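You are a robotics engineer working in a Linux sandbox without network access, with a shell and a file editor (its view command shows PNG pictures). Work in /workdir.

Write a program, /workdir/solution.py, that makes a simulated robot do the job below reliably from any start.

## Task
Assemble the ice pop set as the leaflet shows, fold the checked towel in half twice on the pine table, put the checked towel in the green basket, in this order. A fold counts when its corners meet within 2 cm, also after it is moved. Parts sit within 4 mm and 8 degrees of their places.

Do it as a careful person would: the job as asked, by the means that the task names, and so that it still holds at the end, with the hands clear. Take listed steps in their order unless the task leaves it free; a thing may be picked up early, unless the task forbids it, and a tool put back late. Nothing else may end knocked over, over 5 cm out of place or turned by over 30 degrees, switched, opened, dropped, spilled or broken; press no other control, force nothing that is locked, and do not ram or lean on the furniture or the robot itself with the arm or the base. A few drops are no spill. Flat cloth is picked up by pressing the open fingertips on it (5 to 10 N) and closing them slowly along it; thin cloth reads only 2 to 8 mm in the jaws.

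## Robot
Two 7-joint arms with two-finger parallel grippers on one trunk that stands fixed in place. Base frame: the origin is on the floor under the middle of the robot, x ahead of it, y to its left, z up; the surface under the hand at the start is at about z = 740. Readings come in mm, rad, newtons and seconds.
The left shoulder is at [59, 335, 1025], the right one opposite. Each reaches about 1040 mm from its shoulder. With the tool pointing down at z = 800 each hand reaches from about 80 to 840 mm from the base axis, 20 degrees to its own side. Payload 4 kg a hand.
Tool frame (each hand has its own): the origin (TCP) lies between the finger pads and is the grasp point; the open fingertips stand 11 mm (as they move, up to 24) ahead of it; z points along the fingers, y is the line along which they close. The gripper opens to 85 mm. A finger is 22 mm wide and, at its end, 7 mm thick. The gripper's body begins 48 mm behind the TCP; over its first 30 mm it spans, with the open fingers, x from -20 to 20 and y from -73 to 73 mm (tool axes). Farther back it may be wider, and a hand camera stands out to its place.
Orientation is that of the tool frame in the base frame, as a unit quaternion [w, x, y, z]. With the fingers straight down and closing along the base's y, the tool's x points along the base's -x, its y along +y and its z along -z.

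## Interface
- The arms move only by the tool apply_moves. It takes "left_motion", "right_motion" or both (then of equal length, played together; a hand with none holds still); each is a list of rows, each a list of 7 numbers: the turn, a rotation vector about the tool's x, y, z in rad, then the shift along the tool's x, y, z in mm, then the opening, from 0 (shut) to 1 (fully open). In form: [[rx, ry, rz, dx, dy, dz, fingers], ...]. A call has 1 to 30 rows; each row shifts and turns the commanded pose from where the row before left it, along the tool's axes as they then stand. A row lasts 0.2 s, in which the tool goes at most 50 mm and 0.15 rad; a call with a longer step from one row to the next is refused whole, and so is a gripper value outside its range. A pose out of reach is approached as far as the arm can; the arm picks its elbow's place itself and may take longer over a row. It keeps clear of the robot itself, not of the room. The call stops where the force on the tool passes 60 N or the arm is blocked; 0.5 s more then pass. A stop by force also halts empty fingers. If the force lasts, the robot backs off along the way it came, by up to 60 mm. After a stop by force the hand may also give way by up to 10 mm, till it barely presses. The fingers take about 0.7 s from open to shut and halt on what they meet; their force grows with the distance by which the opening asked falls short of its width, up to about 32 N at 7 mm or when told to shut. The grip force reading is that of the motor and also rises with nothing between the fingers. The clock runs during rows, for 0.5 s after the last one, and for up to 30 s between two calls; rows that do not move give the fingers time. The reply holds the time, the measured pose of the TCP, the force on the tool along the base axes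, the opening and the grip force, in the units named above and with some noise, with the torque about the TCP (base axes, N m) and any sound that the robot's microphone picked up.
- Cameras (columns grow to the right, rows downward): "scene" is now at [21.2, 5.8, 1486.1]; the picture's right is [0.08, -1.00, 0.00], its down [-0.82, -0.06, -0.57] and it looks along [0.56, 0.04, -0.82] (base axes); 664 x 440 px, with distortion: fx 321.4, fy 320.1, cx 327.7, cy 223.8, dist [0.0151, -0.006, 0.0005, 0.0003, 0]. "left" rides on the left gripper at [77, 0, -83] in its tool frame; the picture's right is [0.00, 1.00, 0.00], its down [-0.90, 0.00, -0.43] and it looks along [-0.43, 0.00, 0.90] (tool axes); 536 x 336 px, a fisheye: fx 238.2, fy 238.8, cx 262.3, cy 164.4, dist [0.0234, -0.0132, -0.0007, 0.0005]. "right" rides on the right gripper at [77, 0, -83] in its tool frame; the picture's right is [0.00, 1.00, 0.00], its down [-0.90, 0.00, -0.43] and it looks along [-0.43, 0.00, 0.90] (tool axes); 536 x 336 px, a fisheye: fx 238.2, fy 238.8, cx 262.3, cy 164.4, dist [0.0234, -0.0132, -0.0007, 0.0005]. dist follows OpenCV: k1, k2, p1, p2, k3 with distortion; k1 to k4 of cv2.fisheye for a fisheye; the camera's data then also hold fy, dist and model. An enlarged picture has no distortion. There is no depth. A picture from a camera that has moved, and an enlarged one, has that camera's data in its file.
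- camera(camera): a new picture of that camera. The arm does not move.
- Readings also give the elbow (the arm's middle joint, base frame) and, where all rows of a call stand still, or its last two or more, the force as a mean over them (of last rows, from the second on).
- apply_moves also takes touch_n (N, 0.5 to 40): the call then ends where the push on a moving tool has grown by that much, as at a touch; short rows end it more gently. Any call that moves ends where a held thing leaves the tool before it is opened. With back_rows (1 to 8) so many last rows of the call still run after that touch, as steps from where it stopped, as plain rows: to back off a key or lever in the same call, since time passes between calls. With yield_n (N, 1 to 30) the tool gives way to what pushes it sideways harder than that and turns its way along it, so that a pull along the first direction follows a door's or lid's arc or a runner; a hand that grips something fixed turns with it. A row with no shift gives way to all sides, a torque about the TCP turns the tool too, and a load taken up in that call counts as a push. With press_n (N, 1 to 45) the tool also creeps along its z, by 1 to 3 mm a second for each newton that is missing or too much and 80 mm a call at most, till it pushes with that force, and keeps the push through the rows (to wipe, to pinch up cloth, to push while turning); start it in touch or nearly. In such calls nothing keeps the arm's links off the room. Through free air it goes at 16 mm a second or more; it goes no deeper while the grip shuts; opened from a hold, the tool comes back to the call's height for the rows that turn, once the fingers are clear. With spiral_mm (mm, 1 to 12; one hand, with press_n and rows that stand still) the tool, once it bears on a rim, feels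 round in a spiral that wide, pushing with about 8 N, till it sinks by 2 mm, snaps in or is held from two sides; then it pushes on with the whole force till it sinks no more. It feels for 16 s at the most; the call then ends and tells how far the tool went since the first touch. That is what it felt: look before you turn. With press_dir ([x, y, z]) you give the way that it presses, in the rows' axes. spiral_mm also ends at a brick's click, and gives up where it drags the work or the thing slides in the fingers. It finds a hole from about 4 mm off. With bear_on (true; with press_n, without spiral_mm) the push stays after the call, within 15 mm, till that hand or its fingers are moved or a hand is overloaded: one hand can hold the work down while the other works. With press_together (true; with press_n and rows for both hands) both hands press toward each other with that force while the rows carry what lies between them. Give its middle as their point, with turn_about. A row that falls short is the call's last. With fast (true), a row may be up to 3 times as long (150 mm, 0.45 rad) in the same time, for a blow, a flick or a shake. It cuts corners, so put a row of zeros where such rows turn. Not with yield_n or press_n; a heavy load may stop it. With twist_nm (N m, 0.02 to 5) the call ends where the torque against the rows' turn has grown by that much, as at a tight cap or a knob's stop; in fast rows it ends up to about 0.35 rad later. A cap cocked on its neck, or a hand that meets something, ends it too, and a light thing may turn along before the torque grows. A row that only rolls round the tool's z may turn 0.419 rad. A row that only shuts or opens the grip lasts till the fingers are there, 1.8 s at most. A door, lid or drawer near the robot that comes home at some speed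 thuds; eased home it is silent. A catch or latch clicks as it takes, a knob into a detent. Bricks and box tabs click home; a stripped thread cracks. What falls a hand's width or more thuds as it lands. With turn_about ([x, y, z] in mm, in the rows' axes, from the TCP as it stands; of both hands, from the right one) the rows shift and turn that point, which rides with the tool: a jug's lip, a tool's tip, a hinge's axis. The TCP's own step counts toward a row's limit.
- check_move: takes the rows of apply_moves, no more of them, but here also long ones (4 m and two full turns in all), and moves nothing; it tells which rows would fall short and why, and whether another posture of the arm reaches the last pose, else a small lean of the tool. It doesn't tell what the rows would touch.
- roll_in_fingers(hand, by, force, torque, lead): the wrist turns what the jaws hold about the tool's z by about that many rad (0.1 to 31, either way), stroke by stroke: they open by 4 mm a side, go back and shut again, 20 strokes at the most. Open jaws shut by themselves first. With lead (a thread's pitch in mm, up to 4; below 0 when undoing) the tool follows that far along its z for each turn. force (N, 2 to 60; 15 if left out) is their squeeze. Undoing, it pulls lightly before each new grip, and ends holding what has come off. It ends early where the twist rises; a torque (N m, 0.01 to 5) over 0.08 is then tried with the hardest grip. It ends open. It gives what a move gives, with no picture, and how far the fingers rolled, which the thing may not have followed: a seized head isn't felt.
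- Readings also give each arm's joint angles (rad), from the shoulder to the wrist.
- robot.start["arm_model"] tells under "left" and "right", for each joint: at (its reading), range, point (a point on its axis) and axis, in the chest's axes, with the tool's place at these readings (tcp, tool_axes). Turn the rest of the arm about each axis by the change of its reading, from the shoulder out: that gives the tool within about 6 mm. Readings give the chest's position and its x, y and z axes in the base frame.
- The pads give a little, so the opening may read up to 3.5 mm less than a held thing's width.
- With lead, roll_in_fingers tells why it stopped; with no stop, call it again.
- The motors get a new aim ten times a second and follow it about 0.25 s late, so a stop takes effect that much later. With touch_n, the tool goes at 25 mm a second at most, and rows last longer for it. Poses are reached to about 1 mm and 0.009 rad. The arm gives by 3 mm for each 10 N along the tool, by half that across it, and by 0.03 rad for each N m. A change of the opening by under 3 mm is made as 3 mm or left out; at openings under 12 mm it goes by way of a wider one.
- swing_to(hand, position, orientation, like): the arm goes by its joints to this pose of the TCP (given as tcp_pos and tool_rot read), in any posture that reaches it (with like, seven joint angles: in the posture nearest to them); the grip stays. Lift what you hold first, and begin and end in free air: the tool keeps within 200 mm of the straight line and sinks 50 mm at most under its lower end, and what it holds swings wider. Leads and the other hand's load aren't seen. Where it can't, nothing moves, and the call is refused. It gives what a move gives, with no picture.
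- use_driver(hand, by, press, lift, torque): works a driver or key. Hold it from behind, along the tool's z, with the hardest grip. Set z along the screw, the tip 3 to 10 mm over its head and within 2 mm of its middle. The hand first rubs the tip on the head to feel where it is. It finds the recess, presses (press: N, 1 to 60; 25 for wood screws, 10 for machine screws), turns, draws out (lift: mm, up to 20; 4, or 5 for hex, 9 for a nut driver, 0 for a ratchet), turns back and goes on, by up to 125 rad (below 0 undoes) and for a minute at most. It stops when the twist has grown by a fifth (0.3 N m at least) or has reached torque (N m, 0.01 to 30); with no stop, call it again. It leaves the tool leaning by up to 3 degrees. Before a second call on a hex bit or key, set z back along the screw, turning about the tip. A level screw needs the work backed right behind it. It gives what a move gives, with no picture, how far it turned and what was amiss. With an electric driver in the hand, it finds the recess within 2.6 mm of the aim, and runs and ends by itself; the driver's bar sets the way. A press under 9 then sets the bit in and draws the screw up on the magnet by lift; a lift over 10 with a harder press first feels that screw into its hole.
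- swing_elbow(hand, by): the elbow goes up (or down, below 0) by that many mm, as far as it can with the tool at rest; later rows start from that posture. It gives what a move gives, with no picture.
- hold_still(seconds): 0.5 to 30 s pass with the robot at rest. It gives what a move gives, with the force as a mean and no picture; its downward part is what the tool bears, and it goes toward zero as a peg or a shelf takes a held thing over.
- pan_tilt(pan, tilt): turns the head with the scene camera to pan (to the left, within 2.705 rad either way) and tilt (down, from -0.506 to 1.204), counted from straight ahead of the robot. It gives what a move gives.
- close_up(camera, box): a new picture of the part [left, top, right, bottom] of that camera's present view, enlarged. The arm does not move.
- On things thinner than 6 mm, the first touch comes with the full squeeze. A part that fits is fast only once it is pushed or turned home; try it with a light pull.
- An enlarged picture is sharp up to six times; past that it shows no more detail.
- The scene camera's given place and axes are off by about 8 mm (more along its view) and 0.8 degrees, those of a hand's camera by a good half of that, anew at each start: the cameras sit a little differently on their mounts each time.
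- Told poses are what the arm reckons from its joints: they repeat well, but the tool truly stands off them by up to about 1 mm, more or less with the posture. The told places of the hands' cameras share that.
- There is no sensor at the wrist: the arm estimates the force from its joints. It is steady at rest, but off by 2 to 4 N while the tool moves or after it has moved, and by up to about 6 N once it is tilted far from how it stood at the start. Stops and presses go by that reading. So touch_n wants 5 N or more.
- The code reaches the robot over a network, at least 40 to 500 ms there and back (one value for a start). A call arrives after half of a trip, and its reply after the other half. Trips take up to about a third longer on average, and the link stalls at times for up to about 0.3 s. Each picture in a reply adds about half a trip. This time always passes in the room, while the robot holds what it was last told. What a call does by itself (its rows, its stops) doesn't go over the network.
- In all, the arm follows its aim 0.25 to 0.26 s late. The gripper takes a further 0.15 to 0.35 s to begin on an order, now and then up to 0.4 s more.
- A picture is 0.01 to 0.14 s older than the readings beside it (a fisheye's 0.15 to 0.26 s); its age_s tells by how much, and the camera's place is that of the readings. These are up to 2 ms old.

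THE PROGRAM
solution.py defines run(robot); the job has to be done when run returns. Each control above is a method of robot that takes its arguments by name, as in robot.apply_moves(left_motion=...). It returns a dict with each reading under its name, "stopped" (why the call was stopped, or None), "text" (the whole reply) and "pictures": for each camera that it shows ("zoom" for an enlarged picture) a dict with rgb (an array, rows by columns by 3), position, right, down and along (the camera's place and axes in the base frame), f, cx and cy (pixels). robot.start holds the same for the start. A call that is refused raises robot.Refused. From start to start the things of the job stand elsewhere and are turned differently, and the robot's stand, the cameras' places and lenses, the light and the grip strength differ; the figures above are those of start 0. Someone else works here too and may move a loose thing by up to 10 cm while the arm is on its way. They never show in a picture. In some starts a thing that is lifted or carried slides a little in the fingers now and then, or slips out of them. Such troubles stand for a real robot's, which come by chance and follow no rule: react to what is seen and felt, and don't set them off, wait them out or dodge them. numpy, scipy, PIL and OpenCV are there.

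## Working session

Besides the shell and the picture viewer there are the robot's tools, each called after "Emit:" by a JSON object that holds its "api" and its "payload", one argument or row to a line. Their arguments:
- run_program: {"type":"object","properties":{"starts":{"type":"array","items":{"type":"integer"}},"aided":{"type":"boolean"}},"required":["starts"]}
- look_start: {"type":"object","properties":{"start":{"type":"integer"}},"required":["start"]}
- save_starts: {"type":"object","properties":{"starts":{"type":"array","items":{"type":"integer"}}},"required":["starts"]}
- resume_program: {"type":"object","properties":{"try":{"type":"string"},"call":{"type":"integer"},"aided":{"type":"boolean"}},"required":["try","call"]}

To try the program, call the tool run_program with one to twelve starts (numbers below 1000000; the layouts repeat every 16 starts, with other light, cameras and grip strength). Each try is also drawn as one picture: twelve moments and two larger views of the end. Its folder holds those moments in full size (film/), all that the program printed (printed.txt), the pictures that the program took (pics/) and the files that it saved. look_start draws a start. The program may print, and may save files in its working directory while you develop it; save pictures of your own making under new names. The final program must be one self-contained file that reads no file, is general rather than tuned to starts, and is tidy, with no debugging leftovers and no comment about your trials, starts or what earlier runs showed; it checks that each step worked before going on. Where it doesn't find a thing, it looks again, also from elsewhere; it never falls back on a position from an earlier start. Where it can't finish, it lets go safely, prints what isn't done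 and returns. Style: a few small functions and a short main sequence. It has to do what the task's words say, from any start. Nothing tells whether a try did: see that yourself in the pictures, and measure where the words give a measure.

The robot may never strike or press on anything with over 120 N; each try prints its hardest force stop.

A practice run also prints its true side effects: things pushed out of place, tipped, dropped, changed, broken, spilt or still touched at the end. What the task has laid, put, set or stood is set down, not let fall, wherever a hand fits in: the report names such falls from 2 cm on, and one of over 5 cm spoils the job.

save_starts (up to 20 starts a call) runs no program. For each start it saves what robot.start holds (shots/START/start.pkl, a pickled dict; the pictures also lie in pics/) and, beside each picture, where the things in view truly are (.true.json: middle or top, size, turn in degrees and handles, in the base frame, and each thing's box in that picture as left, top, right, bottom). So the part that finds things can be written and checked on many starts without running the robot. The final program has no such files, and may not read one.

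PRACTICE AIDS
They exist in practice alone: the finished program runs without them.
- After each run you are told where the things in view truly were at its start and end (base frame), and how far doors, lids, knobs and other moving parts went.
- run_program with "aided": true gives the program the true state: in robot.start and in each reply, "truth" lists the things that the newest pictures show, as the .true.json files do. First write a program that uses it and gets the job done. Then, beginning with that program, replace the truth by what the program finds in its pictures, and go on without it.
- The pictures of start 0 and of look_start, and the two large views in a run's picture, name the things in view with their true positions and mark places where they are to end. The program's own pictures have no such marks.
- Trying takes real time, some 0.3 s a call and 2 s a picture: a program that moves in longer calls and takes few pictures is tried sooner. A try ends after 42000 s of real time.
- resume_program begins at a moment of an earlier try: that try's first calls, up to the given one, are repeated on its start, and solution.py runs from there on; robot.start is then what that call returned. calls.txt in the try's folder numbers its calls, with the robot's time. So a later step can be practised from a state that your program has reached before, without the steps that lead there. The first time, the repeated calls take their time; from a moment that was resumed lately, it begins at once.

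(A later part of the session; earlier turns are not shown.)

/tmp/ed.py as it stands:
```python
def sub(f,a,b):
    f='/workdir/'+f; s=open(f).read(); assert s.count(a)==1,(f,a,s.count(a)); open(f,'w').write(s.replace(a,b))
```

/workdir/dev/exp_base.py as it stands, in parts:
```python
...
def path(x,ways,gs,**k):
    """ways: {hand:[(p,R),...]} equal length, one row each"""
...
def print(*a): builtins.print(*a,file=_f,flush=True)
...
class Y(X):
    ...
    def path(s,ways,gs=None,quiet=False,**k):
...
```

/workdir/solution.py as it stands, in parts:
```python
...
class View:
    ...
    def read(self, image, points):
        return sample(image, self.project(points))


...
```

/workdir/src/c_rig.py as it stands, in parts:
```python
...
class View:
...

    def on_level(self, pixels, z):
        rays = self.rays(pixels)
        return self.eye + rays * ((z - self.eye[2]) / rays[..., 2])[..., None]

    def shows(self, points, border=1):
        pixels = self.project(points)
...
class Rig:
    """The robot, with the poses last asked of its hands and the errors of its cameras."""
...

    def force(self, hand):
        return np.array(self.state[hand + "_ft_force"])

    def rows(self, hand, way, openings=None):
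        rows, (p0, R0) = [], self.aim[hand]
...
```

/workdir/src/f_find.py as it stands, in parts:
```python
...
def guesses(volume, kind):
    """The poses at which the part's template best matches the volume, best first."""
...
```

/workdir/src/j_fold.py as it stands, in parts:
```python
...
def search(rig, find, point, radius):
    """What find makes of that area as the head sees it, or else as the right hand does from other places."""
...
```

```bash
cd /workdir && cat src/g_plan.py src/h_assemble.py
```

```text
# ---------------------------------------------------------------- planning a grip

CARRY, HOVER, PLAY = TABLE + 215, 55.0, 12.0
SEATS = [*[("mold", socket + 48 * UP) for socket in SOCKETS],
         *[(colour, socket + 78.5 * UP) for colour, socket in zip(STICKS, SOCKETS)], ("funnel", PIN + 34 * UP)]


@dataclass(eq=False)
class Hold:
    """A pose of the tool in a part's frame, the part's width there and how poor a hold it is."""
    p: np.ndarray
    R: np.ndarray
    width: float
    cost: float


@dataclass(eq=False)
class Plan:
    cost: float
    part: Thing
    goal: Thing
    hold: Hold
    pick: tuple
    place: tuple
    seat: int = None


# Where a part can be held: height along its axis, width, lowest height for a fingertip, extra cost.
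END_GRIPS = {"mold": [(24, 32.8, 0, 0)], "funnel": [(16, 12.4, 3.5, 0)], "stick": [(28, 14.4, 14.6, 0)]}
OTHER_GRIPS = {"mold": [(0, 32, -99, 0), (-24, 31.2, -99, 0.3)], "funnel": [(-21.5, 44.4, -99, 1)],
               "stick": [(-12, 7.6, -99, 0.3), (-22, 7.6, -99, 0.6), (11, 40, -99, 2)]}
# How a part can be set down on the way: its tilt and height. The tilted funnel rights itself.
RESTING = {"mold": [(0, 41), (1.55, 17.5)], "funnel": [(0, 34), (0.6, 35)], "stick": [(1.36, 18.5)]}


def family(kind):
    return "stick" if kind in STICKS else kind


@cache
def holds(kind, for_seating):
    """The holds on a part, best first. For seating it, the fingers come from its upper end."""
    found = []
    for height, width, shoulder, extra in END_GRIPS[family(kind)] + OTHER_GRIPS[family(kind)] * (not for_seating):
        for tilt in np.radians(np.arange(-84, 85, 12) if for_seating else np.arange(-168, 181, 12)):
            R = frame([np.sin(tilt), 0, -np.cos(tilt)], [0, 1, 0])
            for depth, cost in ((10, 0.0), (7, 0.3), (4.5, 1.0)):
                level = max(height, shoulder + depth * np.cos(tilt) + 11 * abs(np.sin(tilt)))
                p = UP * level - R[:, 2] * (fingertip(width) - depth)
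                if box_gaps((skin(kind) - p) @ R, gripper(width + PLAY)).min() > 1.5:
                    found.append(Hold(p, R, width, extra + cost + for_seating * abs(tilt)))
    return sorted(found, key=lambda hold: hold.cost)


@cache
def skin(kind):
    """Points all over a shape's surface."""
    points = []
    for piece in SHAPES[kind]:
        faces = ConvexHull(piece).equations
        spans = [slice(a, b + 3, 4) for a, b in zip(piece.min(axis=0), piece.max(axis=0))]
        cells = np.mgrid[tuple(spans)].reshape(3, -1).T
        beyond = cells @ faces[:, :3].T + faces[:, 3]
        gap = beyond.max(axis=1, keepdims=True)
        points += [(cells - gap * faces[beyond.argmax(axis=1), :3])[abs(gap[:, 0]) <= 2], piece[::2]]
    return np.concatenate(points)


def box_gaps(points, boxes):
    """How near the points come to each box."""
    outside = np.maximum(abs(points[:, None] - boxes.mean(axis=2)) - np.ptp(boxes, axis=2) / 2, 0)
    return np.sqrt(np.einsum("nki,nki->nk", outside, outside).min(axis=0, initial=1e6))


def clearance(pose, opening, obstacles):
    """The least gap from the hand to the table and the obstacles; behind the fingers it counts a third."""
    boxes = gripper(opening)
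    heights = pose[0][2] + boxes.mean(axis=2) @ pose[1][2] - np.ptp(boxes, axis=2) @ abs(pose[1][2]) / 2 - TABLE
    local = (obstacles - pose[0]) @ pose[1]
    near = local[(local[:, 2] < 36) & (abs(local[:, 1]) < 100) & (abs(local[:, 0] - 25) < 110)]
    return np.min(np.minimum(heights, box_gaps(near, boxes)) / np.where(boxes[:, 2, 1] > -30, 1, 3))


def way_up(pose):
    """From a pose at the table up to the height for carrying, then in to where the hand can turn."""
    above = np.where([False, False, True], CARRY, pose[0])
    return [(above, pose[1]), (np.minimum(above, [570, np.inf, np.inf]), pose[1])]


def best_stance(part, hold, obstacles, limit):
    """The cheapest pose round the part's axis for that hold, with its cost, if under the limit."""
    spins = part.R @ turn(UP * np.arange(0, 2 * np.pi, np.pi / 24)[:, None])
    pose = part.p + spins @ hold.p, spins @ hold.R
    hover = backed(pose, HOVER)
    room = np.min([posture("left", *stop)[1] for stop in (pose, hover, *way_up(pose), *way_up(hover))], axis=0)
    fingers, camera = pose[1][:, :, 2], pose[1][:, :, 0]
    costs = (1 + fingers[:, 2]) + 2 * ramp(room, 0.45, 0.05) ** 2 + 0.1 * (1 - camera @ [0.6, 0.8, 0])
    costs[(room < 0.05) | (fingers[:, 2] > -0.05)] = np.inf
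    best = limit, None
    for k in np.argsort(costs):
        if costs[k] >= best[0]:
            break
        stance = pose[0][k], pose[1][k]
        gap = clearance(stance, hold.width + PLAY, obstacles)
        if gap > 1 and costs[k] + 3 * ramp(gap, 8, 1) ** 2 < best[0]:
            gap = min(gap, clearance(backed(stance, HOVER), hold.width + PLAY, obstacles))
            if gap > 1 and costs[k] + 3 * ramp(gap, 8, 1) ** 2 < best[0]:
                best = costs[k] + 3 * ramp(gap, 8, 1) ** 2, stance
    return best


@dataclass
class Bench:
    """What is known to stand on the table, and which of the rack's seats are filled."""
    rack: Thing
    board: Thing
    clutter: np.ndarray
    loose: list
    filled: list

    def seat(self, number):
        kind, p = SEATS[number]
        return Thing(kind, self.rack.at(p), self.rack.R)

    def things(self, but=None):
        return [t for t in [self.rack, self.board, *self.loose, *map(self.seat, self.filled)] if t is not but]

    def obstacles(self, but=None):
        return np.concatenate([self.clutter, *[thing.at(skin(thing.kind)) for thing in self.things(but)]])

    def next_seats(self):
        """The seats that the leaflet's present step has left; molds go in from the right."""
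        empty = [n for n in range(len(SEATS)) if n not in self.filled]
        empty = [n for n in empty if n // 4 == empty[0] // 4]
        return [min(empty, key=lambda n: self.seat(n).p[1])] if empty and empty[0] < 4 else empty

    def plan(self, parts, goals, for_seating=True):
        """The cheapest way to take one of the parts to a goal of its kind, or None."""
        best = None
        for part in parts:
            obstacles = self.obstacles(but=part)
            for hold in holds(part.kind, for_seating):
                limit = (best.cost - 0.02 if best else 20.0) - hold.cost
                pick_cost, pick = best_stance(part, hold, obstacles, limit)
                for goal in goals:
                    if pick and goal.kind == part.kind:
                        place_cost, place = best_stance(goal, hold, obstacles, limit - pick_cost)
                        if place:
                            best = Plan(hold.cost + pick_cost + place_cost, part, goal, hold, pick, place)
                            limit = pick_cost + place_cost - 0.02
        return best

    def free_spot(self, points, but=None):
        """The spot on the board where points given from it have most room, and that room."""
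        others = self.obstacles(but)
        others = KDTree(others[others[:, 2] > TABLE + 13])
        spots = [self.board.at([x, y, 10]) for x in (-60, -30, 0, 30, 60) for y in (-50, -20, 10)]
        return max(((spot, others.query(spot + points)[0].min()) for spot in spots), key=lambda pair: pair[1])

    def resting_places(self, part):
        """Free places on the board at which the part would lie or stand handily."""
        places = []
        for tilt, height in RESTING[family(part.kind)]:
            for yaw in (1.1, 1.6, 2.1, -1.6) if tilt else (0,):
                R = upright_frame(heading(yaw) * np.sin(tilt) + UP * np.cos(tilt))
                spot, room = self.free_spot(UP * height + skin(part.kind) @ R.T, but=part)
                if room > 8:
                    places.append(Thing(part.kind, spot + UP * height, R))
        return places

    def next_plan(self):
        """The next transfer: to a seat, or, for a part that lies awkwardly, to a better place first."""
        numbers = self.next_seats()
        seats = [self.seat(n) for n in numbers]
        parts = [part for part in self.loose if part.kind in [seat.kind for seat in seats]]
        direct = self.plan(parts, seats)
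        if direct:
            direct.seat = numbers[seats.index(direct.goal)]
            if direct.cost < 5.2:
                return direct
        for part in parts:
            rest = replace(self, loose=[other for other in self.loose if other is not part])
            onward = [rest.plan([place], seats) for place in self.resting_places(part)]
            detour = self.plan([part], [plan.part for plan in onward if plan and plan.cost < 4], False)
            if detour and (not direct or detour.cost < direct.cost):
                return detour
        return direct


# ---------------------------------------------------------------- assembling the ice pop set

PARTS_AREA, TOWEL_AREA = np.array([520.0, 280.0, TABLE + 10]), np.array([450.0, -170.0, TABLE])
PARTS_EYES = [((350, 300, 1170), 140), ((520, 560, 1170), 90), ((660, 300, 1150), 0),
              ((520, 30, 1160), -90), ((500, 280, 1180), -30)]
TOWEL_EYES = [((300, -330, 1130), -150), ((450, -430, 1130), -90), ((620, -200, 1130), 0), ((450, 20, 1130), 90)]


def look_from(rig, hand, eye, azimuth, target, radius):
    rig.travel(hand, viewpoint(np.array(eye, float), target, np.radians(azimuth)))
    return rig.look(hand, target, radius)


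def varied(eyes, attempt):
    """The places to look from, a little different for each attempt after the first."""
    return [(eye + 35 * bool(attempt) * heading(2.4 * attempt), azimuth) for eye, azimuth in eyes]


def survey(rig, attempt):
    """Pictures of the parts from all round; the left hand stays out of the head's picture."""
    rig.opening["left"], eyes = FULL_OPENING, varied(PARTS_EYES, attempt)
    views = [look_from(rig, "left", *eye, PARTS_AREA, 400) for eye in eyes[:2]]
    views.append(rig.look("scene", PARTS_AREA, 380))
    return views + [look_from(rig, "left", *eye, PARTS_AREA, 400) for eye in eyes[2:]]


def first_survey(rig):
    """Looks over the whole table, corrects the cameras and leaves the right hand watching the parts."""
    rig.face_table()
    for attempt in range(4):
        with suppress(Mishap):
            look_from(rig, "left", *varied(PARTS_EYES, attempt)[0], PARTS_AREA, 400)
            extra = [look_from(rig, "right", *eye, TOWEL_AREA, 330) for eye in varied(TOWEL_EYES, attempt)]
            extra.append(look_from(rig, "right", (400, -400, 1180), -90, PARTS_AREA, 400))
            extra.append(rig.look("scene", TOWEL_AREA, 260))
            views = survey(rig, attempt)
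            extra.append(look_from(rig, "left", (470, 170, 1120), 45, TOWEL_AREA + [0, 170, 0], 300))
            if calibrate(views + extra, rig.error) < 1:
                return views
    raise Unfinished("the cameras disagree")


def deviation(a, b):
    """How far apart two poses of a part are, in mm and rad."""
    return norm(a.p - b.p), norm(turn_onto(a.axis, b.axis))


def is_seated(seat, views, others):
    part = fit(seat, views, others, COARSE[2:])
    distance, angle = deviation(part, seat)
    return part.seen > 0.22 and distance < 5.5 and abs(part.p[2] - seat.p[2]) < 3.8 and angle < 0.13


def take_stock(views):
    """The bench as these pictures show it."""
    rack = find_rack(views)
    if not rack:
        raise Mishap("the rack was not seen")
    bench = Bench(rack, find_board(views), None, [], [])
    for number in reversed(range(len(SEATS))):
        under_stick = number < 4 and number + 4 in bench.filled
        if under_stick or is_seated(bench.seat(number), views, bench.things()):
            bench.filled.append(number)
    for kind in (*STICKS, "funnel", "mold"):
        wanted = sum(SEATS[n][0] == kind for n in range(len(SEATS)) if n not in bench.filled)
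        if wanted:
            bench.loose += find_parts(views, kind, wanted, bench.things())
    bench.clutter = find_clutter(views, [t for t in bench.things() if t is not bench.board], bench.board)
    return bench


def close_ups(rig, point, radius=65):
    return [rig.look(camera, point, radius) for camera in ("left", "right", "scene")]


def measure(views, guesses, others):
    """The fit from the first guess, unless that from another is clearly better."""
    fits = [fit(fit(guess, views, others), views, others, FINE) for guess in guesses]
    return max(fits, key=lambda thing: thing.seen + 0.06 * (thing is fits[0]))


def carried(pose, part, goal):
    """The tool's pose after the least motion that takes the part to the goal."""
    R = turn(turn_onto(part.axis, goal.axis))
    return goal.p + R @ (pose[0] - part.p), R @ pose[1]


def cross_to(rig, pose):
    """Takes the left hand up, over the table and down to the pose."""
    if rig.aim["left"][0][2] < CARRY + 1:
        rig.go("left", *way_up(rig.aim["left"]))
    above, inward = way_up(pose)
    rig.travel("left", inward)
    if norm(pose[0] - inward[0]) > 1:
        rig.go("left", above, pose)


def check_hold(rig, hold):
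    if not -5 < rig.width("left") - hold.width < 2.5:
        raise Mishap("the part is not in the fingers")


def pick_up(rig, bench, plan):
    """Takes the plan's part and returns the pose it was taken at; None if it lies otherwise than planned for."""
    rig.opening["left"] = plan.hold.width + PLAY
    cross_to(rig, backed(plan.pick, HOVER))
    guesses = [plan.part, pointed(plan.part, -plan.part.axis)] if plan.part.kind == "mold" else [plan.part]
    part = measure(close_ups(rig, plan.part.p), guesses, bench.things(but=plan.part))
    if part.seen < 0.35:
        raise Mishap(f"the {part.kind} part is no longer there")
    bench.loose.remove(plan.part)
    distance, angle = deviation(part, plan.part)
    if distance > 5 or angle > 0.15:
        bench.loose.append(part)
        return None
    pose = carried(plan.pick, plan.part, part)
    rig.go("left", backed(pose, 35))
    rig.go("left", pose, touch_n=8)
    rig.grip("left", *[max(plan.hold.width - (4 if part.kind == "mold" else 9), 0)] * 2)
    check_hold(rig, plan.hold)
    rig.go("left", shifted(pose, 55 * (part.axis if part.axis[2] > 0.9 else UP)), step=14)
    return pose


def held_part(rig, kind, hold, others):
    """The part as it really sits in the fingers, and the hold that this amounts to."""
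    check_hold(rig, hold)
    p, R = rig.pose("left")
    pads = p + R[:, 2] * 15
    expected = Thing(kind, p - R @ hold.R.T @ hold.p, R @ hold.R.T)
    swings = [turn(R[:, 1] * angle) for angle in (0, -0.25, 0.25)]
    guesses = [Thing(kind, pads + S @ (expected.p - pads) - UP * drop, S @ expected.R)
               for S in swings for drop in (0, 10)]
    part = measure(close_ups(rig, expected.p), guesses, others)
    if part.seen < 0.3:
        raise Mishap("the part in the fingers was not seen")
    return part, replace(hold, p=(p - part.p) @ part.R, R=part.R.T @ R)


def lower(rig, pose, depth):
    """Lowers the held part by feel over the last depth mm, trying round the pose if a rim holds it up."""
    rig.go("left", way_up(pose)[0], shifted(pose, UP * (depth + 8)))
    for aside in [0 * UP, *3 * heading(np.arange(6) * 2 * np.pi / 3 + np.repeat([0, np.pi / 3], 3))]:
        if aside.any():
            raised = UP * (rig.pose("left")[0][2] - pose[0][2] + 6)
            rig.go("left", shifted(rig.aim["left"], 6 * UP), shifted(pose, raised + aside))
        rig.move("left", shifted(pose, aside - UP * (1 if depth else 5)), touch_n=8)
        if rig.pose("left")[0][2] - pose[0][2] < 2.5:
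            return True
    return False


def track_rack(rig, bench):
    views = close_ups(rig, bench.rack.p + 20 * UP, 140)
    bench.rack = fit(bench.rack, views, bench.things(but=bench.rack), COARSE[2:])
    if bench.rack.seen < 0.25:
        raise Mishap("the rack is no longer there")


def put_down(rig, bench, plan):
    """Brings the held part to the plan's goal, aiming by what the cameras show of it over bare wood."""
    hold, goal, place = plan.hold, plan.goal, plan.place
    depth = 0 if plan.seat is None else {"mold": 28, "funnel": 43}.get(goal.kind, 54)
    for _ in range(3):
        cross_to(rig, way_up(shifted(place, [85, 0, 0]))[1])
        if plan.seat is not None:
            track_rack(rig, bench)
            goal = bench.seat(plan.seat)
        part, hold = held_part(rig, goal.kind, hold, bench.things())
        pose = carried(rig.aim["left"], part, goal)
        if norm(pose[0] - place[0]) > 7 or norm(turn_of(pose[1].T @ place[1])) > 0.12:
            place = best_stance(goal, hold, bench.obstacles(), 20)[1]
            if not place:
                break
        elif lower(rig, pose, depth):
            rig.grip("left", *[hold.width + PLAY] * 2)
            rig.go("left", backed(rig.aim["left"], HOVER), step=20)
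            return goal
    raise Mishap("the part would not go in")


def put_back(rig, pose):
    """Lowers whatever the left hand still holds to the pose that it was taken at."""
    if 3 < rig.width("left") > rig.opening["left"] + 1.5:
        cross_to(rig, shifted(pose, 55 * UP))
        rig.move("left", pose, touch_n=8)


def transfer(rig, bench):
    """Moves the next part, and notes where it then is."""
    plan = bench.next_plan()
    if not plan:
        raise Mishap("no part for the next step was found or could be gripped")
    taken_at = pick_up(rig, bench, plan)
    if not taken_at:
        return
    try:
        goal = put_down(rig, bench, plan)
    except Mishap:
        put_back(rig, taken_at)
        raise
    views = close_ups(rig, goal.p)
    if plan.seat is None:
        bench.loose.append(measure(views, [goal], bench.things()))
    elif is_seated(goal, views, bench.things()):
        bench.filled.append(plan.seat)
    else:
        raise Mishap(f"the {goal.kind} part does not sit right")


def withdraw(rig):
    """Brings the left hand clear of the table, empty."""
    if rig.aim["left"][0][2] < CARRY - 1:
        rig.grip("left", *[min(rig.width("left") + PLAY, FULL_OPENING)] * 2)
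        rig.move("left", backed(rig.aim["left"], 30), step=15)
        rig.move("left", *way_up(rig.aim["left"]))


def assemble(rig):
    """Seats part after part, until new pictures of the whole bench show them all in place."""
    views = first_survey(rig)
    for attempt in range(1, 16):
        try:
            bench = take_stock(views or survey(rig, attempt))
            if not bench.next_seats():
                return
            for _ in range(24):
                if bench.next_seats():
                    transfer(rig, bench)
        except Mishap as mishap:
            print("Looking again:", mishap)
        views = None
        withdraw(rig)
    raise Unfinished("a part could not be found or seated")
```

```bash
cd /workdir && cat src/i_towel.py src/j_fold.py src/z_main.py
```

```text
# ---------------------------------------------------------------- finding the towel, the basket and the edge

TOWEL_LENGTH, TOWEL_WIDTH = 497.0, 314.0
BASKET_AREA = np.array([800.0, -100.0, TABLE])
CLOTH_GRID = table_grid((150, -700), (1150, 400), 1.5, TABLE + 3)


@dataclass
class Sheet:
    """A rectangle on the table: its near right corner, the way from there to the left, and its size."""
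    corner: np.ndarray
    left: np.ndarray
    length: float
    width: float

    @property
    def far(self):
        return np.cross(self.left, UP)

    @property
    def middle(self):
        return self.at(self.length / 2, self.width / 2)

    def at(self, along, across, height=0.0):
        return self.corner + self.left * along + self.far * across + UP * height

    def measures(self, length, width):
        return abs(self.length - length) < 40 and abs(self.width - width) < 30

    def beyond(self, points):
        """How far outside the rectangle the points lie."""
        offsets = points - self.middle
        return np.maximum(abs(offsets @ self.left) - self.length / 2, abs(offsets @ self.far) - self.width / 2)


def largest_patch(mask):
    labels, count = ndimage.label(mask)
    return mask & (labels == 1 + np.argmax(np.bincount(labels.ravel(), minlength=count + 2)[1:]))


def red_checks(view):
    return ndimage.binary_opening(view.read(view.likeness("towel"), CLOTH_GRID) > 0.7, np.ones((7, 7)))


def has_moved(before, after):
    """Whether the towel's red checks show elsewhere in the later picture."""
    red = red_checks(after)
    return np.sum(red & ~ndimage.binary_dilation(red_checks(before), iterations=3)) > 0.05 * red.sum()


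def cloth_points(view, edge=-np.inf):
    """The points of the table top that the picture shows covered by the towel."""
    red = red_checks(view)
    if red.sum() < 300:
        raise Mishap("the towel was not seen")
    pale = view.read(view.likeness("pale"), CLOTH_GRID)
    cloth = (ndimage.distance_transform_edt(~red) < 22) & (pale > np.median(pale[red]) - 0.1)
    cloth = ndimage.binary_opening(cloth | red, np.ones((3, 3))) & (CLOTH_GRID[..., 1] > edge + 5)
    return CLOTH_GRID[largest_patch(ndimage.binary_fill_holes(cloth))] - 3 * UP


def borders(points, along, across):
    """Stations 6 mm apart along the points, but for the outer ones, and the least and most across at each."""
    stations, index = np.unique(np.round(points @ along / 6), return_inverse=True)
    if len(stations) < 8:
        raise Mishap("too little of the towel was seen")
    inner = np.arange(len(stations))[2:-2]
    return [6 * stations[inner], *[np.array(extreme(points @ across, index, inner))
                                   for extreme in (ndimage.minimum, ndimage.maximum)]]


def sheet_of(points):
    """The rectangle that the points fill, set square to its near side."""
    angle = np.radians(cv2.minAreaRect(points[:, :2].astype(np.float32))[2])
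    left = heading((angle - np.pi / 4) % (np.pi / 2) + np.pi / 4)
    stations, near, _ = borders(points, left, np.cross(left, UP))
    left = unit(left + np.cross(left, UP) * theilslopes(near, stations)[0])
    far = np.cross(left, UP)
    near_side, far_side = np.median(borders(points, left, far)[1:], axis=1)
    right_end, left_end = np.median(borders(points, far, left)[1:], axis=1)
    return Sheet(far * near_side + left * right_end + UP * TABLE, left, left_end - right_end, far_side - near_side)


def corner_part(points):
    """The rectangle of the towel's near right corner alone."""
    for axis, size in ((1, 160), (0, 100)):
        points = points[points[:, axis] < np.percentile(points[:, axis], 1) + size]
    return sheet_of(points)


def find_edge(view):
    """The y of the table's right edge beside the towel: where the wood gives way to the paler floor."""
    towel = sheet_of(cloth_points(view))
    x, y, _ = towel.at(-3, towel.width / 2)
    grid = table_grid((x - 110, y - 250), (x + 110, y + 10), 1.0, TABLE)
    step = sum(ndimage.gaussian_filter1d(view.read(image, grid), 1.5, order=1) * sign for image, sign in
               ((view.likeness("pale"), -3), (np.log(view.rgb[..., 0] + np.float32(4)), 1)))
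    score = np.percentile(step * view.shows(grid, 4), 30, axis=0)
    if score.max() < 0.02:
        raise Mishap("the table's edge was not seen")
    return grid[0, np.argmax(score), 1]


def find_basket(view):
    """The basket's floor."""
    grid = table_grid((450, -600), (1200, 400), 3, TABLE + 25)
    green = largest_patch(view.read(view.likeness("basket"), grid) > 0.5)
    if green.sum() < 1500:
        raise Mishap("the basket was not seen")
    corners = cv2.boxPoints(cv2.minAreaRect(grid[green][:, :2].astype(np.float32)))
    side = np.append(max(corners[:2] - corners[1:3], key=norm), 0)
    basket = Thing("basket", np.append(corners.mean(axis=0), TABLE), frame(UP, side * np.sign(side[1])))
    basket = fit(basket, [view], reaches=(20, 15, 10, *COARSE))
    if basket.seen < 0.4:
        raise Mishap("the basket was not made out")
    return Sheet(basket.at([-107, -157, 0]), basket.R[:, 1], 314.0, 214.0)


# ---------------------------------------------------------------- folding the towel

PARKED = {"left": (380.0, 560.0, 1080.0), "right": (430.0, -520.0, 1000.0)}
PINCH_INSET, TAUT = 17.0, 456.0
OVERHANG, GRIP_LINE, GRIP_PITCH = 27.0, 65.0, 15.0

# Way of the hands that hold the long crease: how far back from where it is laid, how high, and their lean.
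DRAWING_OUT = [(280, 152, 0), (105, 112, 0), (60, 75, 0.1), (25, 28, 0.26), (0, 13, 0.26)]

# Ways of the hand that holds the towel's end: how far to the left, how high, and its pitch in degrees.
LIFTING = [(5, 35, 25), (40, 200, 50)]
TURNING_OVER = [(20, 410, 62), (-20, 485, 60), (-20, 380, 68), (200, 300, 90), (450, 150, 105),
                (370, 200, 95), (285, 210, 85)]
FOLDING_BACK = [(220, 213, 85), (136, 176, 80), (79, 106, 75), (37, 53, 60), (11, 28, 42), (0, 20, 30)]
LAYING_IN = [(332, 300, 50), (332, 242, 50), (247, 215, 50), (102, 80, 55), (72, 22, 60)]


def park(rig):
    """Takes both hands out of the head's picture."""
    for hand, place in PARKED.items():
        rig.rise(hand)
        if norm(rig.aim[hand][0] - place) > 5:
            rig.travel(hand, (np.array(place), frame(-UP, [SIDE[hand], 0, 0])))


def search(rig, find, point, radius):
    """What find makes of that area as the head sees it, or else as the right hand does from other places."""
    for eye in [None, None, *TOWEL_EYES]:
        view = look_from(rig, "right", *eye, point, radius) if eye else rig.look("scene", point, radius)
        with suppress(Mishap):
            return find(view)
    raise Unfinished("the towel, the basket or the table's edge was not found")


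def see_towel(rig, edge):
    """A close picture of the towel from the head, and the points that it covers."""
    park(rig)
    rough = search(rig, lambda view: sheet_of(cloth_points(view, edge)), TOWEL_AREA + [100, 0, 0], 480)
    park(rig)
    view = rig.look("scene", rough.middle, rough.length / 2 + 80)
    return view, cloth_points(view, edge)


def check_unmoved(rig, view):
    if has_moved(view, rig.look("scene", *view.subject)):
        raise Mishap("the towel has been moved")


def fold_lengthwise(rig, view, points, edge):
    """Pinches both ends of the middle line, lifts it so that the halves hang, and draws them out flat."""
    towel = sheet_of(points)
    middle_line = points[abs((points - towel.middle) @ towel.far) < 12]
    ends = np.percentile((middle_line - towel.corner) @ towel.left, [0.2, 99.8]) + [PINCH_INSET, -PINCH_INSET]
    spots = {hand: (towel.at(along, towel.width / 2), frame(-UP, towel.far * SIDE[hand]))
             for hand, along in zip(("right", "left"), ends)}
    for hand, spot in spots.items():
        rig.opening[hand] = 56.0
        rig.travel(hand, shifted(spot, 210 * UP))
    rig.go_together({hand: by_tips(p + 12 * UP, R, 56) for hand, (p, R) in spots.items()})
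    check_unmoved(rig, view)
    for openings in ([56] * 9, [42, 28, 14, 0, 0, 0]):
        rig.press({hand: [rig.aim[hand]] * len(openings) for hand in SIDE}, openings, 7)
    if not all(0.8 < rig.width(hand) < 9 for hand in SIDE):
        raise Mishap("the pinch missed the towel")

    x, y, _ = towel.middle
    crease = np.array([x + np.clip(560 - x, 40, 135), min(y, edge + 290), TABLE])

    def holding(back, height, lean=0.0):
        return {hand: by_tips(crease + [-back, side * TAUT / 2, height], turn([0, lean, 0]) @ frame(-UP, [side, 0, 0]))
                for hand, side in SIDE.items()}

    lifted = {hand: by_tips(towel.middle + towel.left * SIDE[hand] * (TAUT / 2 - 4) + 165 * UP, R)
              for hand, (_, R) in spots.items()}
    rig.go_together(lifted, holding(DRAWING_OUT[0][0], 171), step=28)
    rig.go_together(*[holding(*stop) for stop in DRAWING_OUT], step=28)
    rig.follow({hand: [rig.aim[hand]] * 2 for hand in SIDE}, [30, 30])
    rig.go_together({hand: backed(rig.aim[hand], 50) for hand in SIDE}, holding(20, 195), step=30)


def drag(rig, view, towel, y):
    """Presses on the folded towel near its right end and slides that end to y, square to the table's edge."""
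    spot, R = towel.at(OVERHANG + 38, TOWEL_WIDTH / 4), frame(-UP, -towel.far)
    rig.opening["right"] = 75.0
    rig.travel("right", (spot + 110 * UP, R))
    rig.go("right", by_tips(spot + 16 * UP, R, 75))
    check_unmoved(rig, view)
    rig.press({"right": [rig.aim["right"]] * 7}, [75] * 7, 9)
    goal = np.array([min(spot[0], 480), y + OVERHANG + 38, rig.aim["right"][0][2]])
    way = rig.route("right", [(goal, frame(-UP, [-1, 0, 0]))], 20)
    rig.press({"right": way + way[-1:]}, None, 9)


def bring_over_edge(rig, view, points, edge):
    """Slides the towel until its right end stands out over the table's edge. Returns that end and its picture."""
    if points[:, 1].min() < edge + 8:
        drag(rig, view, corner_part(points), edge + 70)
        raise Mishap("the towel hung over the edge")
    drag(rig, view, corner_part(points), edge - OVERHANG)
    view, points = see_towel(rig, edge)
    end = corner_part(points)
    if points[:, 1].min() > edge + 8:
        raise Mishap("the towel did not slide to the edge")
    return view, replace(end, corner=end.at((edge - OVERHANG - end.at(0, GRIP_LINE)[1]) / end.left[1], 0))


def flat_pose(sheet, across, slant, along, height, pitch):
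    """The pose that holds cloth by its faces there: the fingers point left, outward by slant and down by pitch."""
    level = frame(turn(-UP * np.radians(slant)) @ sheet.left, -UP)
    return by_tips(sheet.at(along, across, height), turn(-sheet.far * np.radians(pitch)) @ level)


def bite(end, slant):
    """How far the fingertips can get over the towel's end and stay off the table's edge."""
    return OVERHANG - 2 - 11 * abs(np.sin(np.radians(slant) - np.arctan2(end.far[1], end.far[0])))


def in_reach(poses, room=0.04):
    return all(posture("right", *pose)[1][0] > room for pose in poses)


def gripping(end, slant, thickness, opening, back=0.0, rise=0.0):
    """The pose for the overhanging end; as the fingers close, the lower one comes up just off the table's edge."""
    along = bite(end, slant) + opening / 2 * np.sin(np.radians(GRIP_PITCH)) - back
    return flat_pose(end, GRIP_LINE, slant, along, thickness - opening / 9 + rise, GRIP_PITCH)


def grip_slants(end):
    """The slants at which the arm reaches the overhanging end."""
    return [s for s in range(10, 60, 5) if in_reach([gripping(end, s, 3, FULL_OPENING, 40)])] or [30]


def take_end(rig, view, end, slant, thickness):
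    """Grips all layers of the overhanging end by their faces, and begins to lift."""
    pose, depth = partial(gripping, end, slant, thickness), bite(end, slant)
    outside = [pose(FULL_OPENING, 40, 70), pose(FULL_OPENING, 40)]
    rig.opening["right"] = FULL_OPENING
    rig.travel("right", flat_pose(end, GRIP_LINE, slant, depth - 50, 170, 40))
    rig.go("right", *outside, step=35)
    check_unmoved(rig, view)
    rig.go("right", pose(FULL_OPENING), step=35)
    openings = [60, 35, 14] + [0] * 7
    rig.follow({"right": list(map(pose, openings))}, openings)
    if not 0.55 * thickness < rig.width("right") < thickness + 4:
        rig.grip("right", 60, 60)
        rig.go("right", *outside[::-1], step=20)
        raise Mishap("the towel's end is not flat in the fingers")
    rig.go("right", *carrying(end, slant, depth, LIFTING), step=30)


def carrying(sheet, slant, start, stops):
    """Poses for the stops. The slant changes where the upper arm would else stand upright and spin round."""
    way, slants = [], sorted(range(-20, 60, 5), key=lambda s: abs(s - slant))
    for along, height, pitch in stops:
        poses = [flat_pose(sheet, GRIP_LINE, s, start + along, height, pitch) for s in slants]
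        joints, room = posture("right", *zip(*poses))
        way.append(poses[np.argmax((joints[:, 1] > 0.14) & (room > 0.04))])
    return way


def fold_crosswise(rig, view, points, edge):
    """Turns the strip over end for end, then folds the held end back onto the other."""
    view, end = bring_over_edge(rig, view, points, edge)
    slant = grip_slants(end)[0]
    depth = bite(end, slant)
    take_end(rig, view, end, slant, 3)
    rig.go("right", *carrying(end, slant, depth, TURNING_OVER), step=30)
    under = corner_part(cloth_points(rig.look("scene", end.at(170, 80), 200), edge))
    rig.go("right", *carrying(under, slant, depth - 2, FOLDING_BACK), step=25)
    rig.grip("right", 16, 16)
    rig.go("right", *[shifted(rig.aim["right"], rise * UP - back * under.left) for back, rise in ((25, 4), (40, 50))],
           step=12)


# ---------------------------------------------------------------- laying the towel in the basket

def laying_way(basket, slant):
    """How far the hand must depart from that slant and the best pitch to lay the towel in, and the poses."""
    sides = np.linspace(0, 1, 60)[:, None]
    corners = [basket.at(a * basket.length, b * basket.width) for a, b in ((0, 0), (1, 0), (1, 1), (0, 1), (0, 0))]
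    walls = np.concatenate([a + (b - a) * sides + UP * height
                            for a, b in zip(corners, corners[1:]) for height in (20, 35, 50)])
    across, total, way = (basket.width - TOWEL_WIDTH / 2) / 2 + GRIP_LINE + 2, 0.0, []
    for along, height, pitch in LAYING_IN:
        choices = sorted((abs(s - slant) + 0.4 * abs(p - pitch), s, p)
                         for s in range(-20, 65, 5) for p in range(20, 105, 5))
        for cost, s, p in choices:
            pose = flat_pose(basket, across, s, along, height, p)
            if in_reach([pose], 0.15) and clearance(pose, 28, walls) > 3:
                total += cost * (3 if height < 100 else 0.3)
                way.append(pose)
                break
        else:
            raise Unfinished("the basket is out of reach")
    return total, way


def lay_in_basket(rig, view, points, edge):
    """Carries the towel hanging from its loose ends and lays it on the basket's floor, fold first."""
    view, end = bring_over_edge(rig, view, points, edge)
    basket = search(rig, find_basket, BASKET_AREA, 330)
    slant = min(grip_slants(end), key=lambda s: laying_way(basket, s)[0] + 0.5 * s)
    take_end(rig, view, end, slant, 5)
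    rig.go("right", flat_pose(end, GRIP_LINE + 70, slant, 60, 300, 45), step=30)
    for _ in range(3):
        way = laying_way(basket, slant)[1]
        rig.go("right", way[0], step=30)
        expected = basket
        with suppress(Mishap):
            basket = find_basket(rig.look("scene", BASKET_AREA, 330))
        if norm(basket.corner - expected.corner) < 12:
            break
    if not rig.reaches("right", way[1:]):
        rig.swing("right", way[0])
    rig.go("right", *way[1:], step=20)
    rig.grip("right", 28, 28)
    clear = shifted(way[-1], 45 * UP - 25 * expected.left)
    rig.move("right", shifted(way[-1], 16 * UP - 10 * expected.left), clear, step=10)
    rig.move("right", backed(clear, 120))


def is_in_basket(rig, points):
    basket = search(rig, find_basket, BASKET_AREA, 330)
    return np.percentile(basket.beyond(points), 99) < 15


def let_go(rig):
    """Lowers what the hands still hold of the towel, opens them and takes them up."""
    holding = [hand for hand in SIDE if rig.opening[hand] < 1]
    if holding:
        drop = min(rig.aim[hand][0][2] for hand in holding) - TABLE - 40
        steps = np.linspace(0, max(drop, 0), 13)[1:]
        rig.follow({hand: [shifted(rig.aim[hand], -UP * step) for step in steps] for hand in holding}, touch_n=10)
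    for hand in holding:
        rig.grip(hand, 40, 40)
    for hand in SIDE:
        rig.rise(hand)


@cache
def table_edge(rig):
    park(rig)
    return search(rig, find_edge, TOWEL_AREA - [0, 200, 0], 400)


def handle_towel(rig, action, size, is_done):
    """Does the action on the towel, which must be of that size, until a new look shows it done."""
    for _ in range(6):
        try:
            edge = table_edge(rig)
            view, points = see_towel(rig, edge)
            if is_done(points):
                return
            if not sheet_of(points).measures(*size):
                raise Unfinished("the towel does not lie flat and even")
            action(rig, view, points, edge)
        except Mishap as mishap:
            print("Looking again:", mishap)
            let_go(rig)
    raise Unfinished("the towel could not be taken up")


FLAT, STRIP, QUARTER = [(TOWEL_LENGTH / a - 12, TOWEL_WIDTH / b) for a, b in ((1, 1), (1, 2), (2, 2))]


def fold_twice(rig):
    handle_towel(rig, fold_lengthwise, FLAT, lambda points: sheet_of(points).measures(*STRIP))
    handle_towel(rig, fold_crosswise, STRIP, lambda points: sheet_of(points).measures(*QUARTER))


def stow(rig):
    handle_towel(rig, lay_in_basket, QUARTER, partial(is_in_basket, rig))


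# ---------------------------------------------------------------- the job

def run(robot):
    rig = Rig(robot)
    steps = {"assemble the ice pop set": assemble, "fold the towel twice": fold_twice,
             "put the towel in the basket": stow}
    for number, step in enumerate(steps.values()):
        try:
            step(rig)
        except (Unfinished, Mishap) as reason:
            with suppress(Mishap):
                (withdraw if step is assemble else let_go)(rig)
            print(f"Not done ({reason}):", "; ".join(list(steps)[number:]))
            return
    print("The set is assembled and the folded towel lies in the basket.")
```

```bash
cd /workdir && cat > fin.sh <<'EOF'
#!/bin/bash
cd /workdir; cat src/[a-z]_*.py > solution.py; python3 -m py_compile solution.py; md5sum solution.py; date
EOF
chmod +x fin.sh && ./fin.sh && cat > dev/lint.py <<'EOF'
import ast, re, builtins, sys
src=open('/workdir/solution.py').read()
tree=ast.parse(src)
top=set()
for n in tree.body:
    if isinstance(n,(ast.FunctionDef,ast.ClassDef)): 
        if n.name in top: print('dup',n.name)
        top.add(n.name)
    elif isinstance(n,ast.Assign):
        for t in n.targets:
            for x in ast.walk(t):
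                if isinstance(x,ast.Name):
                    if x.id in top: print('dup',x.id)
                    top.add(x.id)
    elif isinstance(n,(ast.Import,ast.ImportFrom)):
        for a in n.names: top.add(a.asname or a.name)
loads={x.id for x in ast.walk(tree) if isinstance(x,ast.Name) and isinstance(x.ctx,ast.Load)}
print('unused top',sorted(top-loads))
attrs={x.attr for x in ast.walk(tree) if isinstance(x,ast.Attribute)}
for n in tree.body:
    if isinstance(n,ast.ClassDef):
        for m in n.body:
            if isinstance(m,ast.FunctionDef) and m.name not in attrs and not m.name.startswith('__'): print('unused method',n.name,m.name)
def check(fn,outer):
    stores={x.id for x in ast.walk(fn) if isinstance(x,ast.Name) and isinstance(x.ctx,ast.Store)}
    args={a.arg for x in ast.walk(fn) if isinstance(x,ast.arguments) for a in x.args+x.kwonlyargs+([x.vararg] if x.vararg else [])+([x.kwarg] if x.kwarg else [])}
    inner={x.name for x in ast.walk(fn) if isinstance(x,ast.FunctionDef)}|{x.name for x in ast.walk(fn) if isinstance(x,ast.ExceptHandler) and x.name}
    l={x.id for x in ast.walk(fn) if isinstance(x,ast.Name) and isinstance(x.ctx,ast.Load)}
    un=(stores|args)-l-{'_','self'}
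    if un: print(fn.name,'unused',un)
    und=l-stores-args-inner-top-set(dir(builtins))
    if und: print(fn.name,'UNDEFINED',und)
    sh=(stores|args)&top
    if sh: print(fn.name,'shadows',sh)
for n in tree.body:
    if isinstance(n,ast.FunctionDef): check(n,top)
    if isinstance(n,ast.ClassDef):
        for m in n.body:
            if isinstance(m,ast.FunctionDef): check(m,top)
print('long lines',[(i+1,len(l)) for i,l in enumerate(src.split('\n')) if len(l)>120])
EOF
python3 dev/lint.py; wc solution.py
```

```text
ea59e15eecafb29f1534cb6524a0972b  solution.py
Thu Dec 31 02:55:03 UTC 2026
unused top ['run']
unused method View on_level
unused method Rig force
matched_marks shadows {'search'}
calibrate shadows {'search'}
best_matches unused {'score'}
measure shadows {'guesses'}
pick_up shadows {'guesses'}
held_part shadows {'guesses'}
long lines []
 1618  9541 74538 solution.py
```

```bash
cd /workdir && grep -n "on_level\|\.force(" dev/hooks.py dev/c3.py dev/v2.py dev/data.py dev/rel.py | head; grep -n "search(\|guesses(" src/*.py dev/hooks.py dev/c3.py dev/v2.py; cat /tmp/ed.py; cat dev/hooks.py; cat dev/v2.py; cat dev/c3.py
```

```text
dev/hooks.py:74:wrap('lower',lambda r,rig,pose,d:f"{r} d{rig.pose('left')[0]-pose[0]} F{rig.force('left')}")
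dev/c3.py:21:    _press(self,ways,openings,force); say('  press',[(self.width(h),self.force(h).tolist(),round(self.pose(h)[0][2],1)) for h in ways])
src/f_find.py:41:def guesses(volume, kind):
src/f_find.py:95:    for guess in guesses(volume, kind):
src/j_fold.py:28:def search(rig, find, point, radius):
src/j_fold.py:40:    rough = search(rig, lambda view: sheet_of(cloth_points(view, edge)), TOWEL_AREA + [100, 0, 0], 480)
src/j_fold.py:203:    basket = search(rig, find_basket, BASKET_AREA, 330)
src/j_fold.py:225:    basket = search(rig, find_basket, BASKET_AREA, 330)
src/j_fold.py:245:    return search(rig, find_edge, TOWEL_AREA - [0, 200, 0], 400)
def sub(f,a,b):
    f='/workdir/'+f; s=open(f).read(); assert s.count(a)==1,(f,a,s.count(a)); open(f,'w').write(s.replace(a,b))


# ================= dev hooks
import pickle, builtins, traceback, time
np.set_printoptions(suppress=True,linewidth=200,precision=2)
_f=open('out.txt','w')
def say(*a): builtins.print(*a,file=_f,flush=True)
LOG=[]; TAG=['']; TRUTH=[None]; RIG=[None]
def tag(t): TAG[0]=t
def layout(robot):
    K=np.array([[349,328],[307,303],[406,126],[264,204],[359,257],[314,304],[307,282],[326,301],[378,357],[297,289],[363,212],[276,319],[306,298],[319,228],[382,342],[414,252]])
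    r=[t for t in robot.start['truth'] if 'rack' in t['name']][0]
    return int(np.argmin(norm(K-np.array(r['centre'][:2]))))
_call=Rig.call
def _c(self,control,**k):
    RIG[0]=self
    try: r=_call(self,control,**k)
    except Mishap as e:
        say('REFUSED',control,str(e)[:200]); raise
    if r.get('truth'): TRUTH[0]=r['truth']
    if control=='check_move':
        if 'every row is in reach' not in r['text']: say('  check:',r['text'][:230].replace('\n',' '))
    elif 'left_tcp_pos' in r:
        extra=[l for l in r['text'].split('\n') if l and not any(l.startswith(a) for a in ['time_s','left_','right_','chest','head','stops so far']) and 'allow a turn' not in l and not(TAG[0]=='lower' and 'as much as was asked' in l)]
        hs=[h for h in SIDE if h+'_motion' in k or k.get('hand')==h]
        for h in hs:
            if VERBOSE or extra or control!='apply_moves':
                say(f"  {r['time_s']:.1f}",TAG[0],control[:5],h[0],np.round(r[h+'_tcp_pos'],1),'F',r[h+'_ft_force'],'w',r[h+'_gripper_width'],r[h+'_grip_force'],'q',np.round(r[h+'_joint angles'],1),' '.join(extra)[:160])
    return r
Rig.call=_c
VERBOSE=False
_look=Rig.look
def _l(self,camera,point,radius):
    v=_look(self,camera,point,radius)
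    LOG.append(dict(tag=TAG[0],camera=camera,point=np.array(point),radius=radius,png=cv2.imencode('.jpg',v.rgb[...,::-1],[cv2.IMWRITE_JPEG_QUALITY,97,cv2.IMWRITE_JPEG_SAMPLING_FACTOR,cv2.IMWRITE_JPEG_SAMPLING_FACTOR_444])[1],jpg=True,f=v.f,centre=v.centre,eye=v.told_eye,axes=v.told_axes,mount=v.mount,error=self.error[camera].copy(),
        hands={h:(*self.pose(h),self.width(h)) for h in SIDE},elbows={h:self.state[h+'_elbow'] for h in SIDE},t=self.state['time_s'],truth=TRUTH[0]))
    return v
Rig.look=_l
def now(): return RIG[0].state['time_s'] if RIG[0] else 0
def desc(t):
    if t is None: return 'None'
    T=[u for u in TRUTH[0] or [] if t.kind in u['name'] and ('stick' in u['name'])==(t.kind in STICKS) and 'centre' in u]; e=''
    if T:
        u=min(T,key=lambda u:norm(t.p-u['centre'])); d=t.p-u['centre']+(25.5*UP if t.kind=='rack' else 0); e=f" e{d[0]:.1f},{d[1]:.1f},{d[2]:.1f} T{u.get('tilt',0):.0f}"
    return f"{t.kind[:3]} {t.p[0]:.0f},{t.p[1]:.0f},{t.p[2]:.0f} t{np.degrees(np.arccos(np.clip(t.axis[2],-1,1))):.0f} s{t.seen*100:.0f}"+e
def wrap(name,show=None):
    f=globals()[name]
    def g(*a,**k):
        old=TAG[0]; TAG[0]=name; n=len(LOG)
        try: r=f(*a,**k)
        except Mishap as e:
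            if not getattr(e,'said',0): say(f'{now():.0f} !! MISHAP in',name,e); e.said=1
            raise
        finally: TAG[0]=old
        if show:
            s=show(r,*a,**k)
            if s: say(f'{now():.0f} #{len(LOG)}',name,s)
        return r
    globals()[name]=g
FITS=[]
_fit=fit
def fit(thing,views,others=(),reaches=COARSE):
    r=_fit(thing,views,others,reaches); FITS.append(r); del FITS[:-14]; return r
deg=lambda R:np.degrees(np.arccos(np.clip(-R[2,2],-1,1)))
BENCH=[]
def _stock(b,views):
    BENCH.append((len(LOG),[(t.kind,t.p,t.R,t.seen) for t in [b.rack,b.board,*b.loose]],list(b.filled),b.clutter.astype(np.float32)))
    return f"filled {b.filled} "+' | '.join(desc(t) for t in [b.rack,*b.loose])
wrap('calibrate',lambda r,*a:f'{r:.2f}'); wrap('survey'); wrap('first_survey'); wrap('take_stock',_stock)
wrap('measure',lambda r,*a:desc(r)+' '+'/'.join(f'{t.seen*100:.0f}' for t in FITS[-2*len(a[1]):][1::2]))
wrap('is_seated',lambda r,s,v,o:(f"{r} {desc(FITS[-1])} dev {deviation(FITS[-1],s)[0]:.1f}" if len(v)==3 or FITS[-1].seen>.15 else ''))
wrap('pick_up',lambda r,rig,b,p:f"{bool(r)} {p.part.kind} seat {p.seat} c{p.cost:.1f} {deg(p.pick[1]):.0f}>{deg(p.place[1]):.0f} w{p.hold.width:.0f}:{rig.width('left')} g{rig.state['left_grip_force']}")
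wrap('held_part',lambda r,rig,k,h,o:f"slid {r[1].p-h.p} {np.degrees(turn_of(h.R.T@r[1].R)).round()}")
wrap('lower',lambda r,rig,pose,d:f"{r} d{rig.pose('left')[0]-pose[0]} F{rig.force('left')}")
wrap('put_down',lambda r,rig,b,p:desc(b.rack)); wrap('transfer'); wrap('track_rack'); wrap('put_back'); wrap('withdraw')
def run(robot):
    TRUTH[0]=robot.start.get('truth')
    try: job(robot)
    except Exception: say(traceback.format_exc()); builtins.print('EXC')
    say('END',now())
    pickle.dump(RIG[0].error,open('err.pkl','wb')); pickle.dump(LOG,open('log.pkl','wb')); pickle.dump(BENCH,open('bench.pkl','wb'))
_gt=Rig.go_together
def _gt2(self,*stops,**k):
    if TAG[0]=='fold_lengthwise' and len(stops)==len(DRAWING_OUT):
        snap(self,'hang',self.aim['left'][0]-[0,228,100],280)
        C=np.array(T('checked towel')[0]['own_corners']) if T('checked towel') else None
        if C is not None: say('  hang',(C-[self.aim['left'][0][0],0,740])[:,[0,2]].round().astype(int).tolist())
    return _gt(self,*stops,**k)
Rig.go_together=_gt2
def job(robot):
    rig=Rig(robot)
    assemble(rig); fold_twice(rig); stow(rig)

# ================= cloth logging
def T(name): return [t for t in TRUTH[0] or [] if t['name']==name]
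def gaps(name):
    for t in T('checked towel'):
        C=np.array(t['own_corners']); d=lambda i,j:int(norm(C[i]-C[j]))
        return f"{name} GAPS {[d(*p) for p in[(0,3),(1,2),(0,1),(3,2),(0,2),(1,3)]]} open {t.get('lies_open')} top {int(t['top_z'])}"
    return name
def snap(rig,name,point,r=260,cam='scene'):
    old=TAG[0]; tag(name); rig.look(cam,np.array(point,float),r); tag(old)
def shs(s): return f"{s.length:.0f}x{s.width:.0f} at {s.corner[0]:.0f},{s.corner[1]:.0f} yaw {np.degrees(np.arctan2(s.far[1],s.far[0])):.1f}"
wrap('see_towel',lambda r,*a:gaps(shs(sheet_of(r[1]))))
wrap('check_unmoved'); wrap('fold_lengthwise'); wrap('fold_crosswise'); wrap('lay_in_basket'); wrap('drag'); wrap('let_go',lambda r,*a:'')
wrap('bring_over_edge',lambda r,*a:shs(r[1])); wrap('find_edge',lambda r,*a:f'{r:.0f}'); wrap('find_basket',lambda r,*a:shs(r))
wrap('take_end',lambda r,rig,v,e,s,t:f"slant {s} w {rig.width('right')}")
_moved=has_moved
def has_moved(a,b):
    red=red_checks(b); say('  moved',round(np.sum(red&~ndimage.binary_dilation(red_checks(a),iterations=3))/max(red.sum(),1),3),red.sum()); return _moved(a,b)
_press=Rig.press
def _p(self,ways,openings,force):
    _press(self,ways,openings,force); say('  press',[(self.width(h),self.force(h).tolist(),round(self.pose(h)[0][2],1)) for h in ways])
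Rig.press=_p
_grip=Rig.grip
def _g(self,hand,*o):
    if hand=='right' and SNAPS: snap(self,'release',self.aim[hand][0],150)
    return _grip(self,hand,*o)
Rig.grip=_g
_go=Rig.go
def _go2(self,hand,*poses,**k):
    if SNAPS and TAG[0]=='take_end' and self.opening[hand]==0: snap(self,'flat',self.aim[hand][0],70,'right')
    return _go(self,hand,*poses,**k)
Rig.go=_go2
SNAPS=True
```

```bash
cd /workdir && python3 - <<'EOF'
import sys; sys.path.insert(0,'/tmp')
from ed import sub
sub('src/c_rig.py','''    def on_level(self, pixels, z):
        rays = self.rays(pixels)
        return self.eye + rays * ((z - self.eye[2]) / rays[..., 2])[..., None]

''','')
sub('src/c_rig.py','''    def force(self, hand):
        return np.array(self.state[hand + "_ft_force"])

''','')
sub('dev/hooks.py','_call=Rig.call\n','Rig.force=lambda self,hand:np.array(self.state[hand+"_ft_force"])\n_call=Rig.call\n')
sub('src/f_find.py','def guesses(volume, kind):','def likely_poses(volume, kind):')
sub('src/f_find.py','for guess in guesses(volume, kind):','for guess in likely_poses(volume, kind):')
s=open('src/j_fold.py').read().replace('search(rig','look_for(rig'); open('src/j_fold.py','w').write(s)
EOF
./fin.sh; python3 dev/lint.py
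```

```text
49ee2bfa4cd01fe1cf6cbdc2043fd2bf  solution.py
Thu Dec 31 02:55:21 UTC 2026
unused top ['run']
best_matches unused {'score'}
long lines []
```

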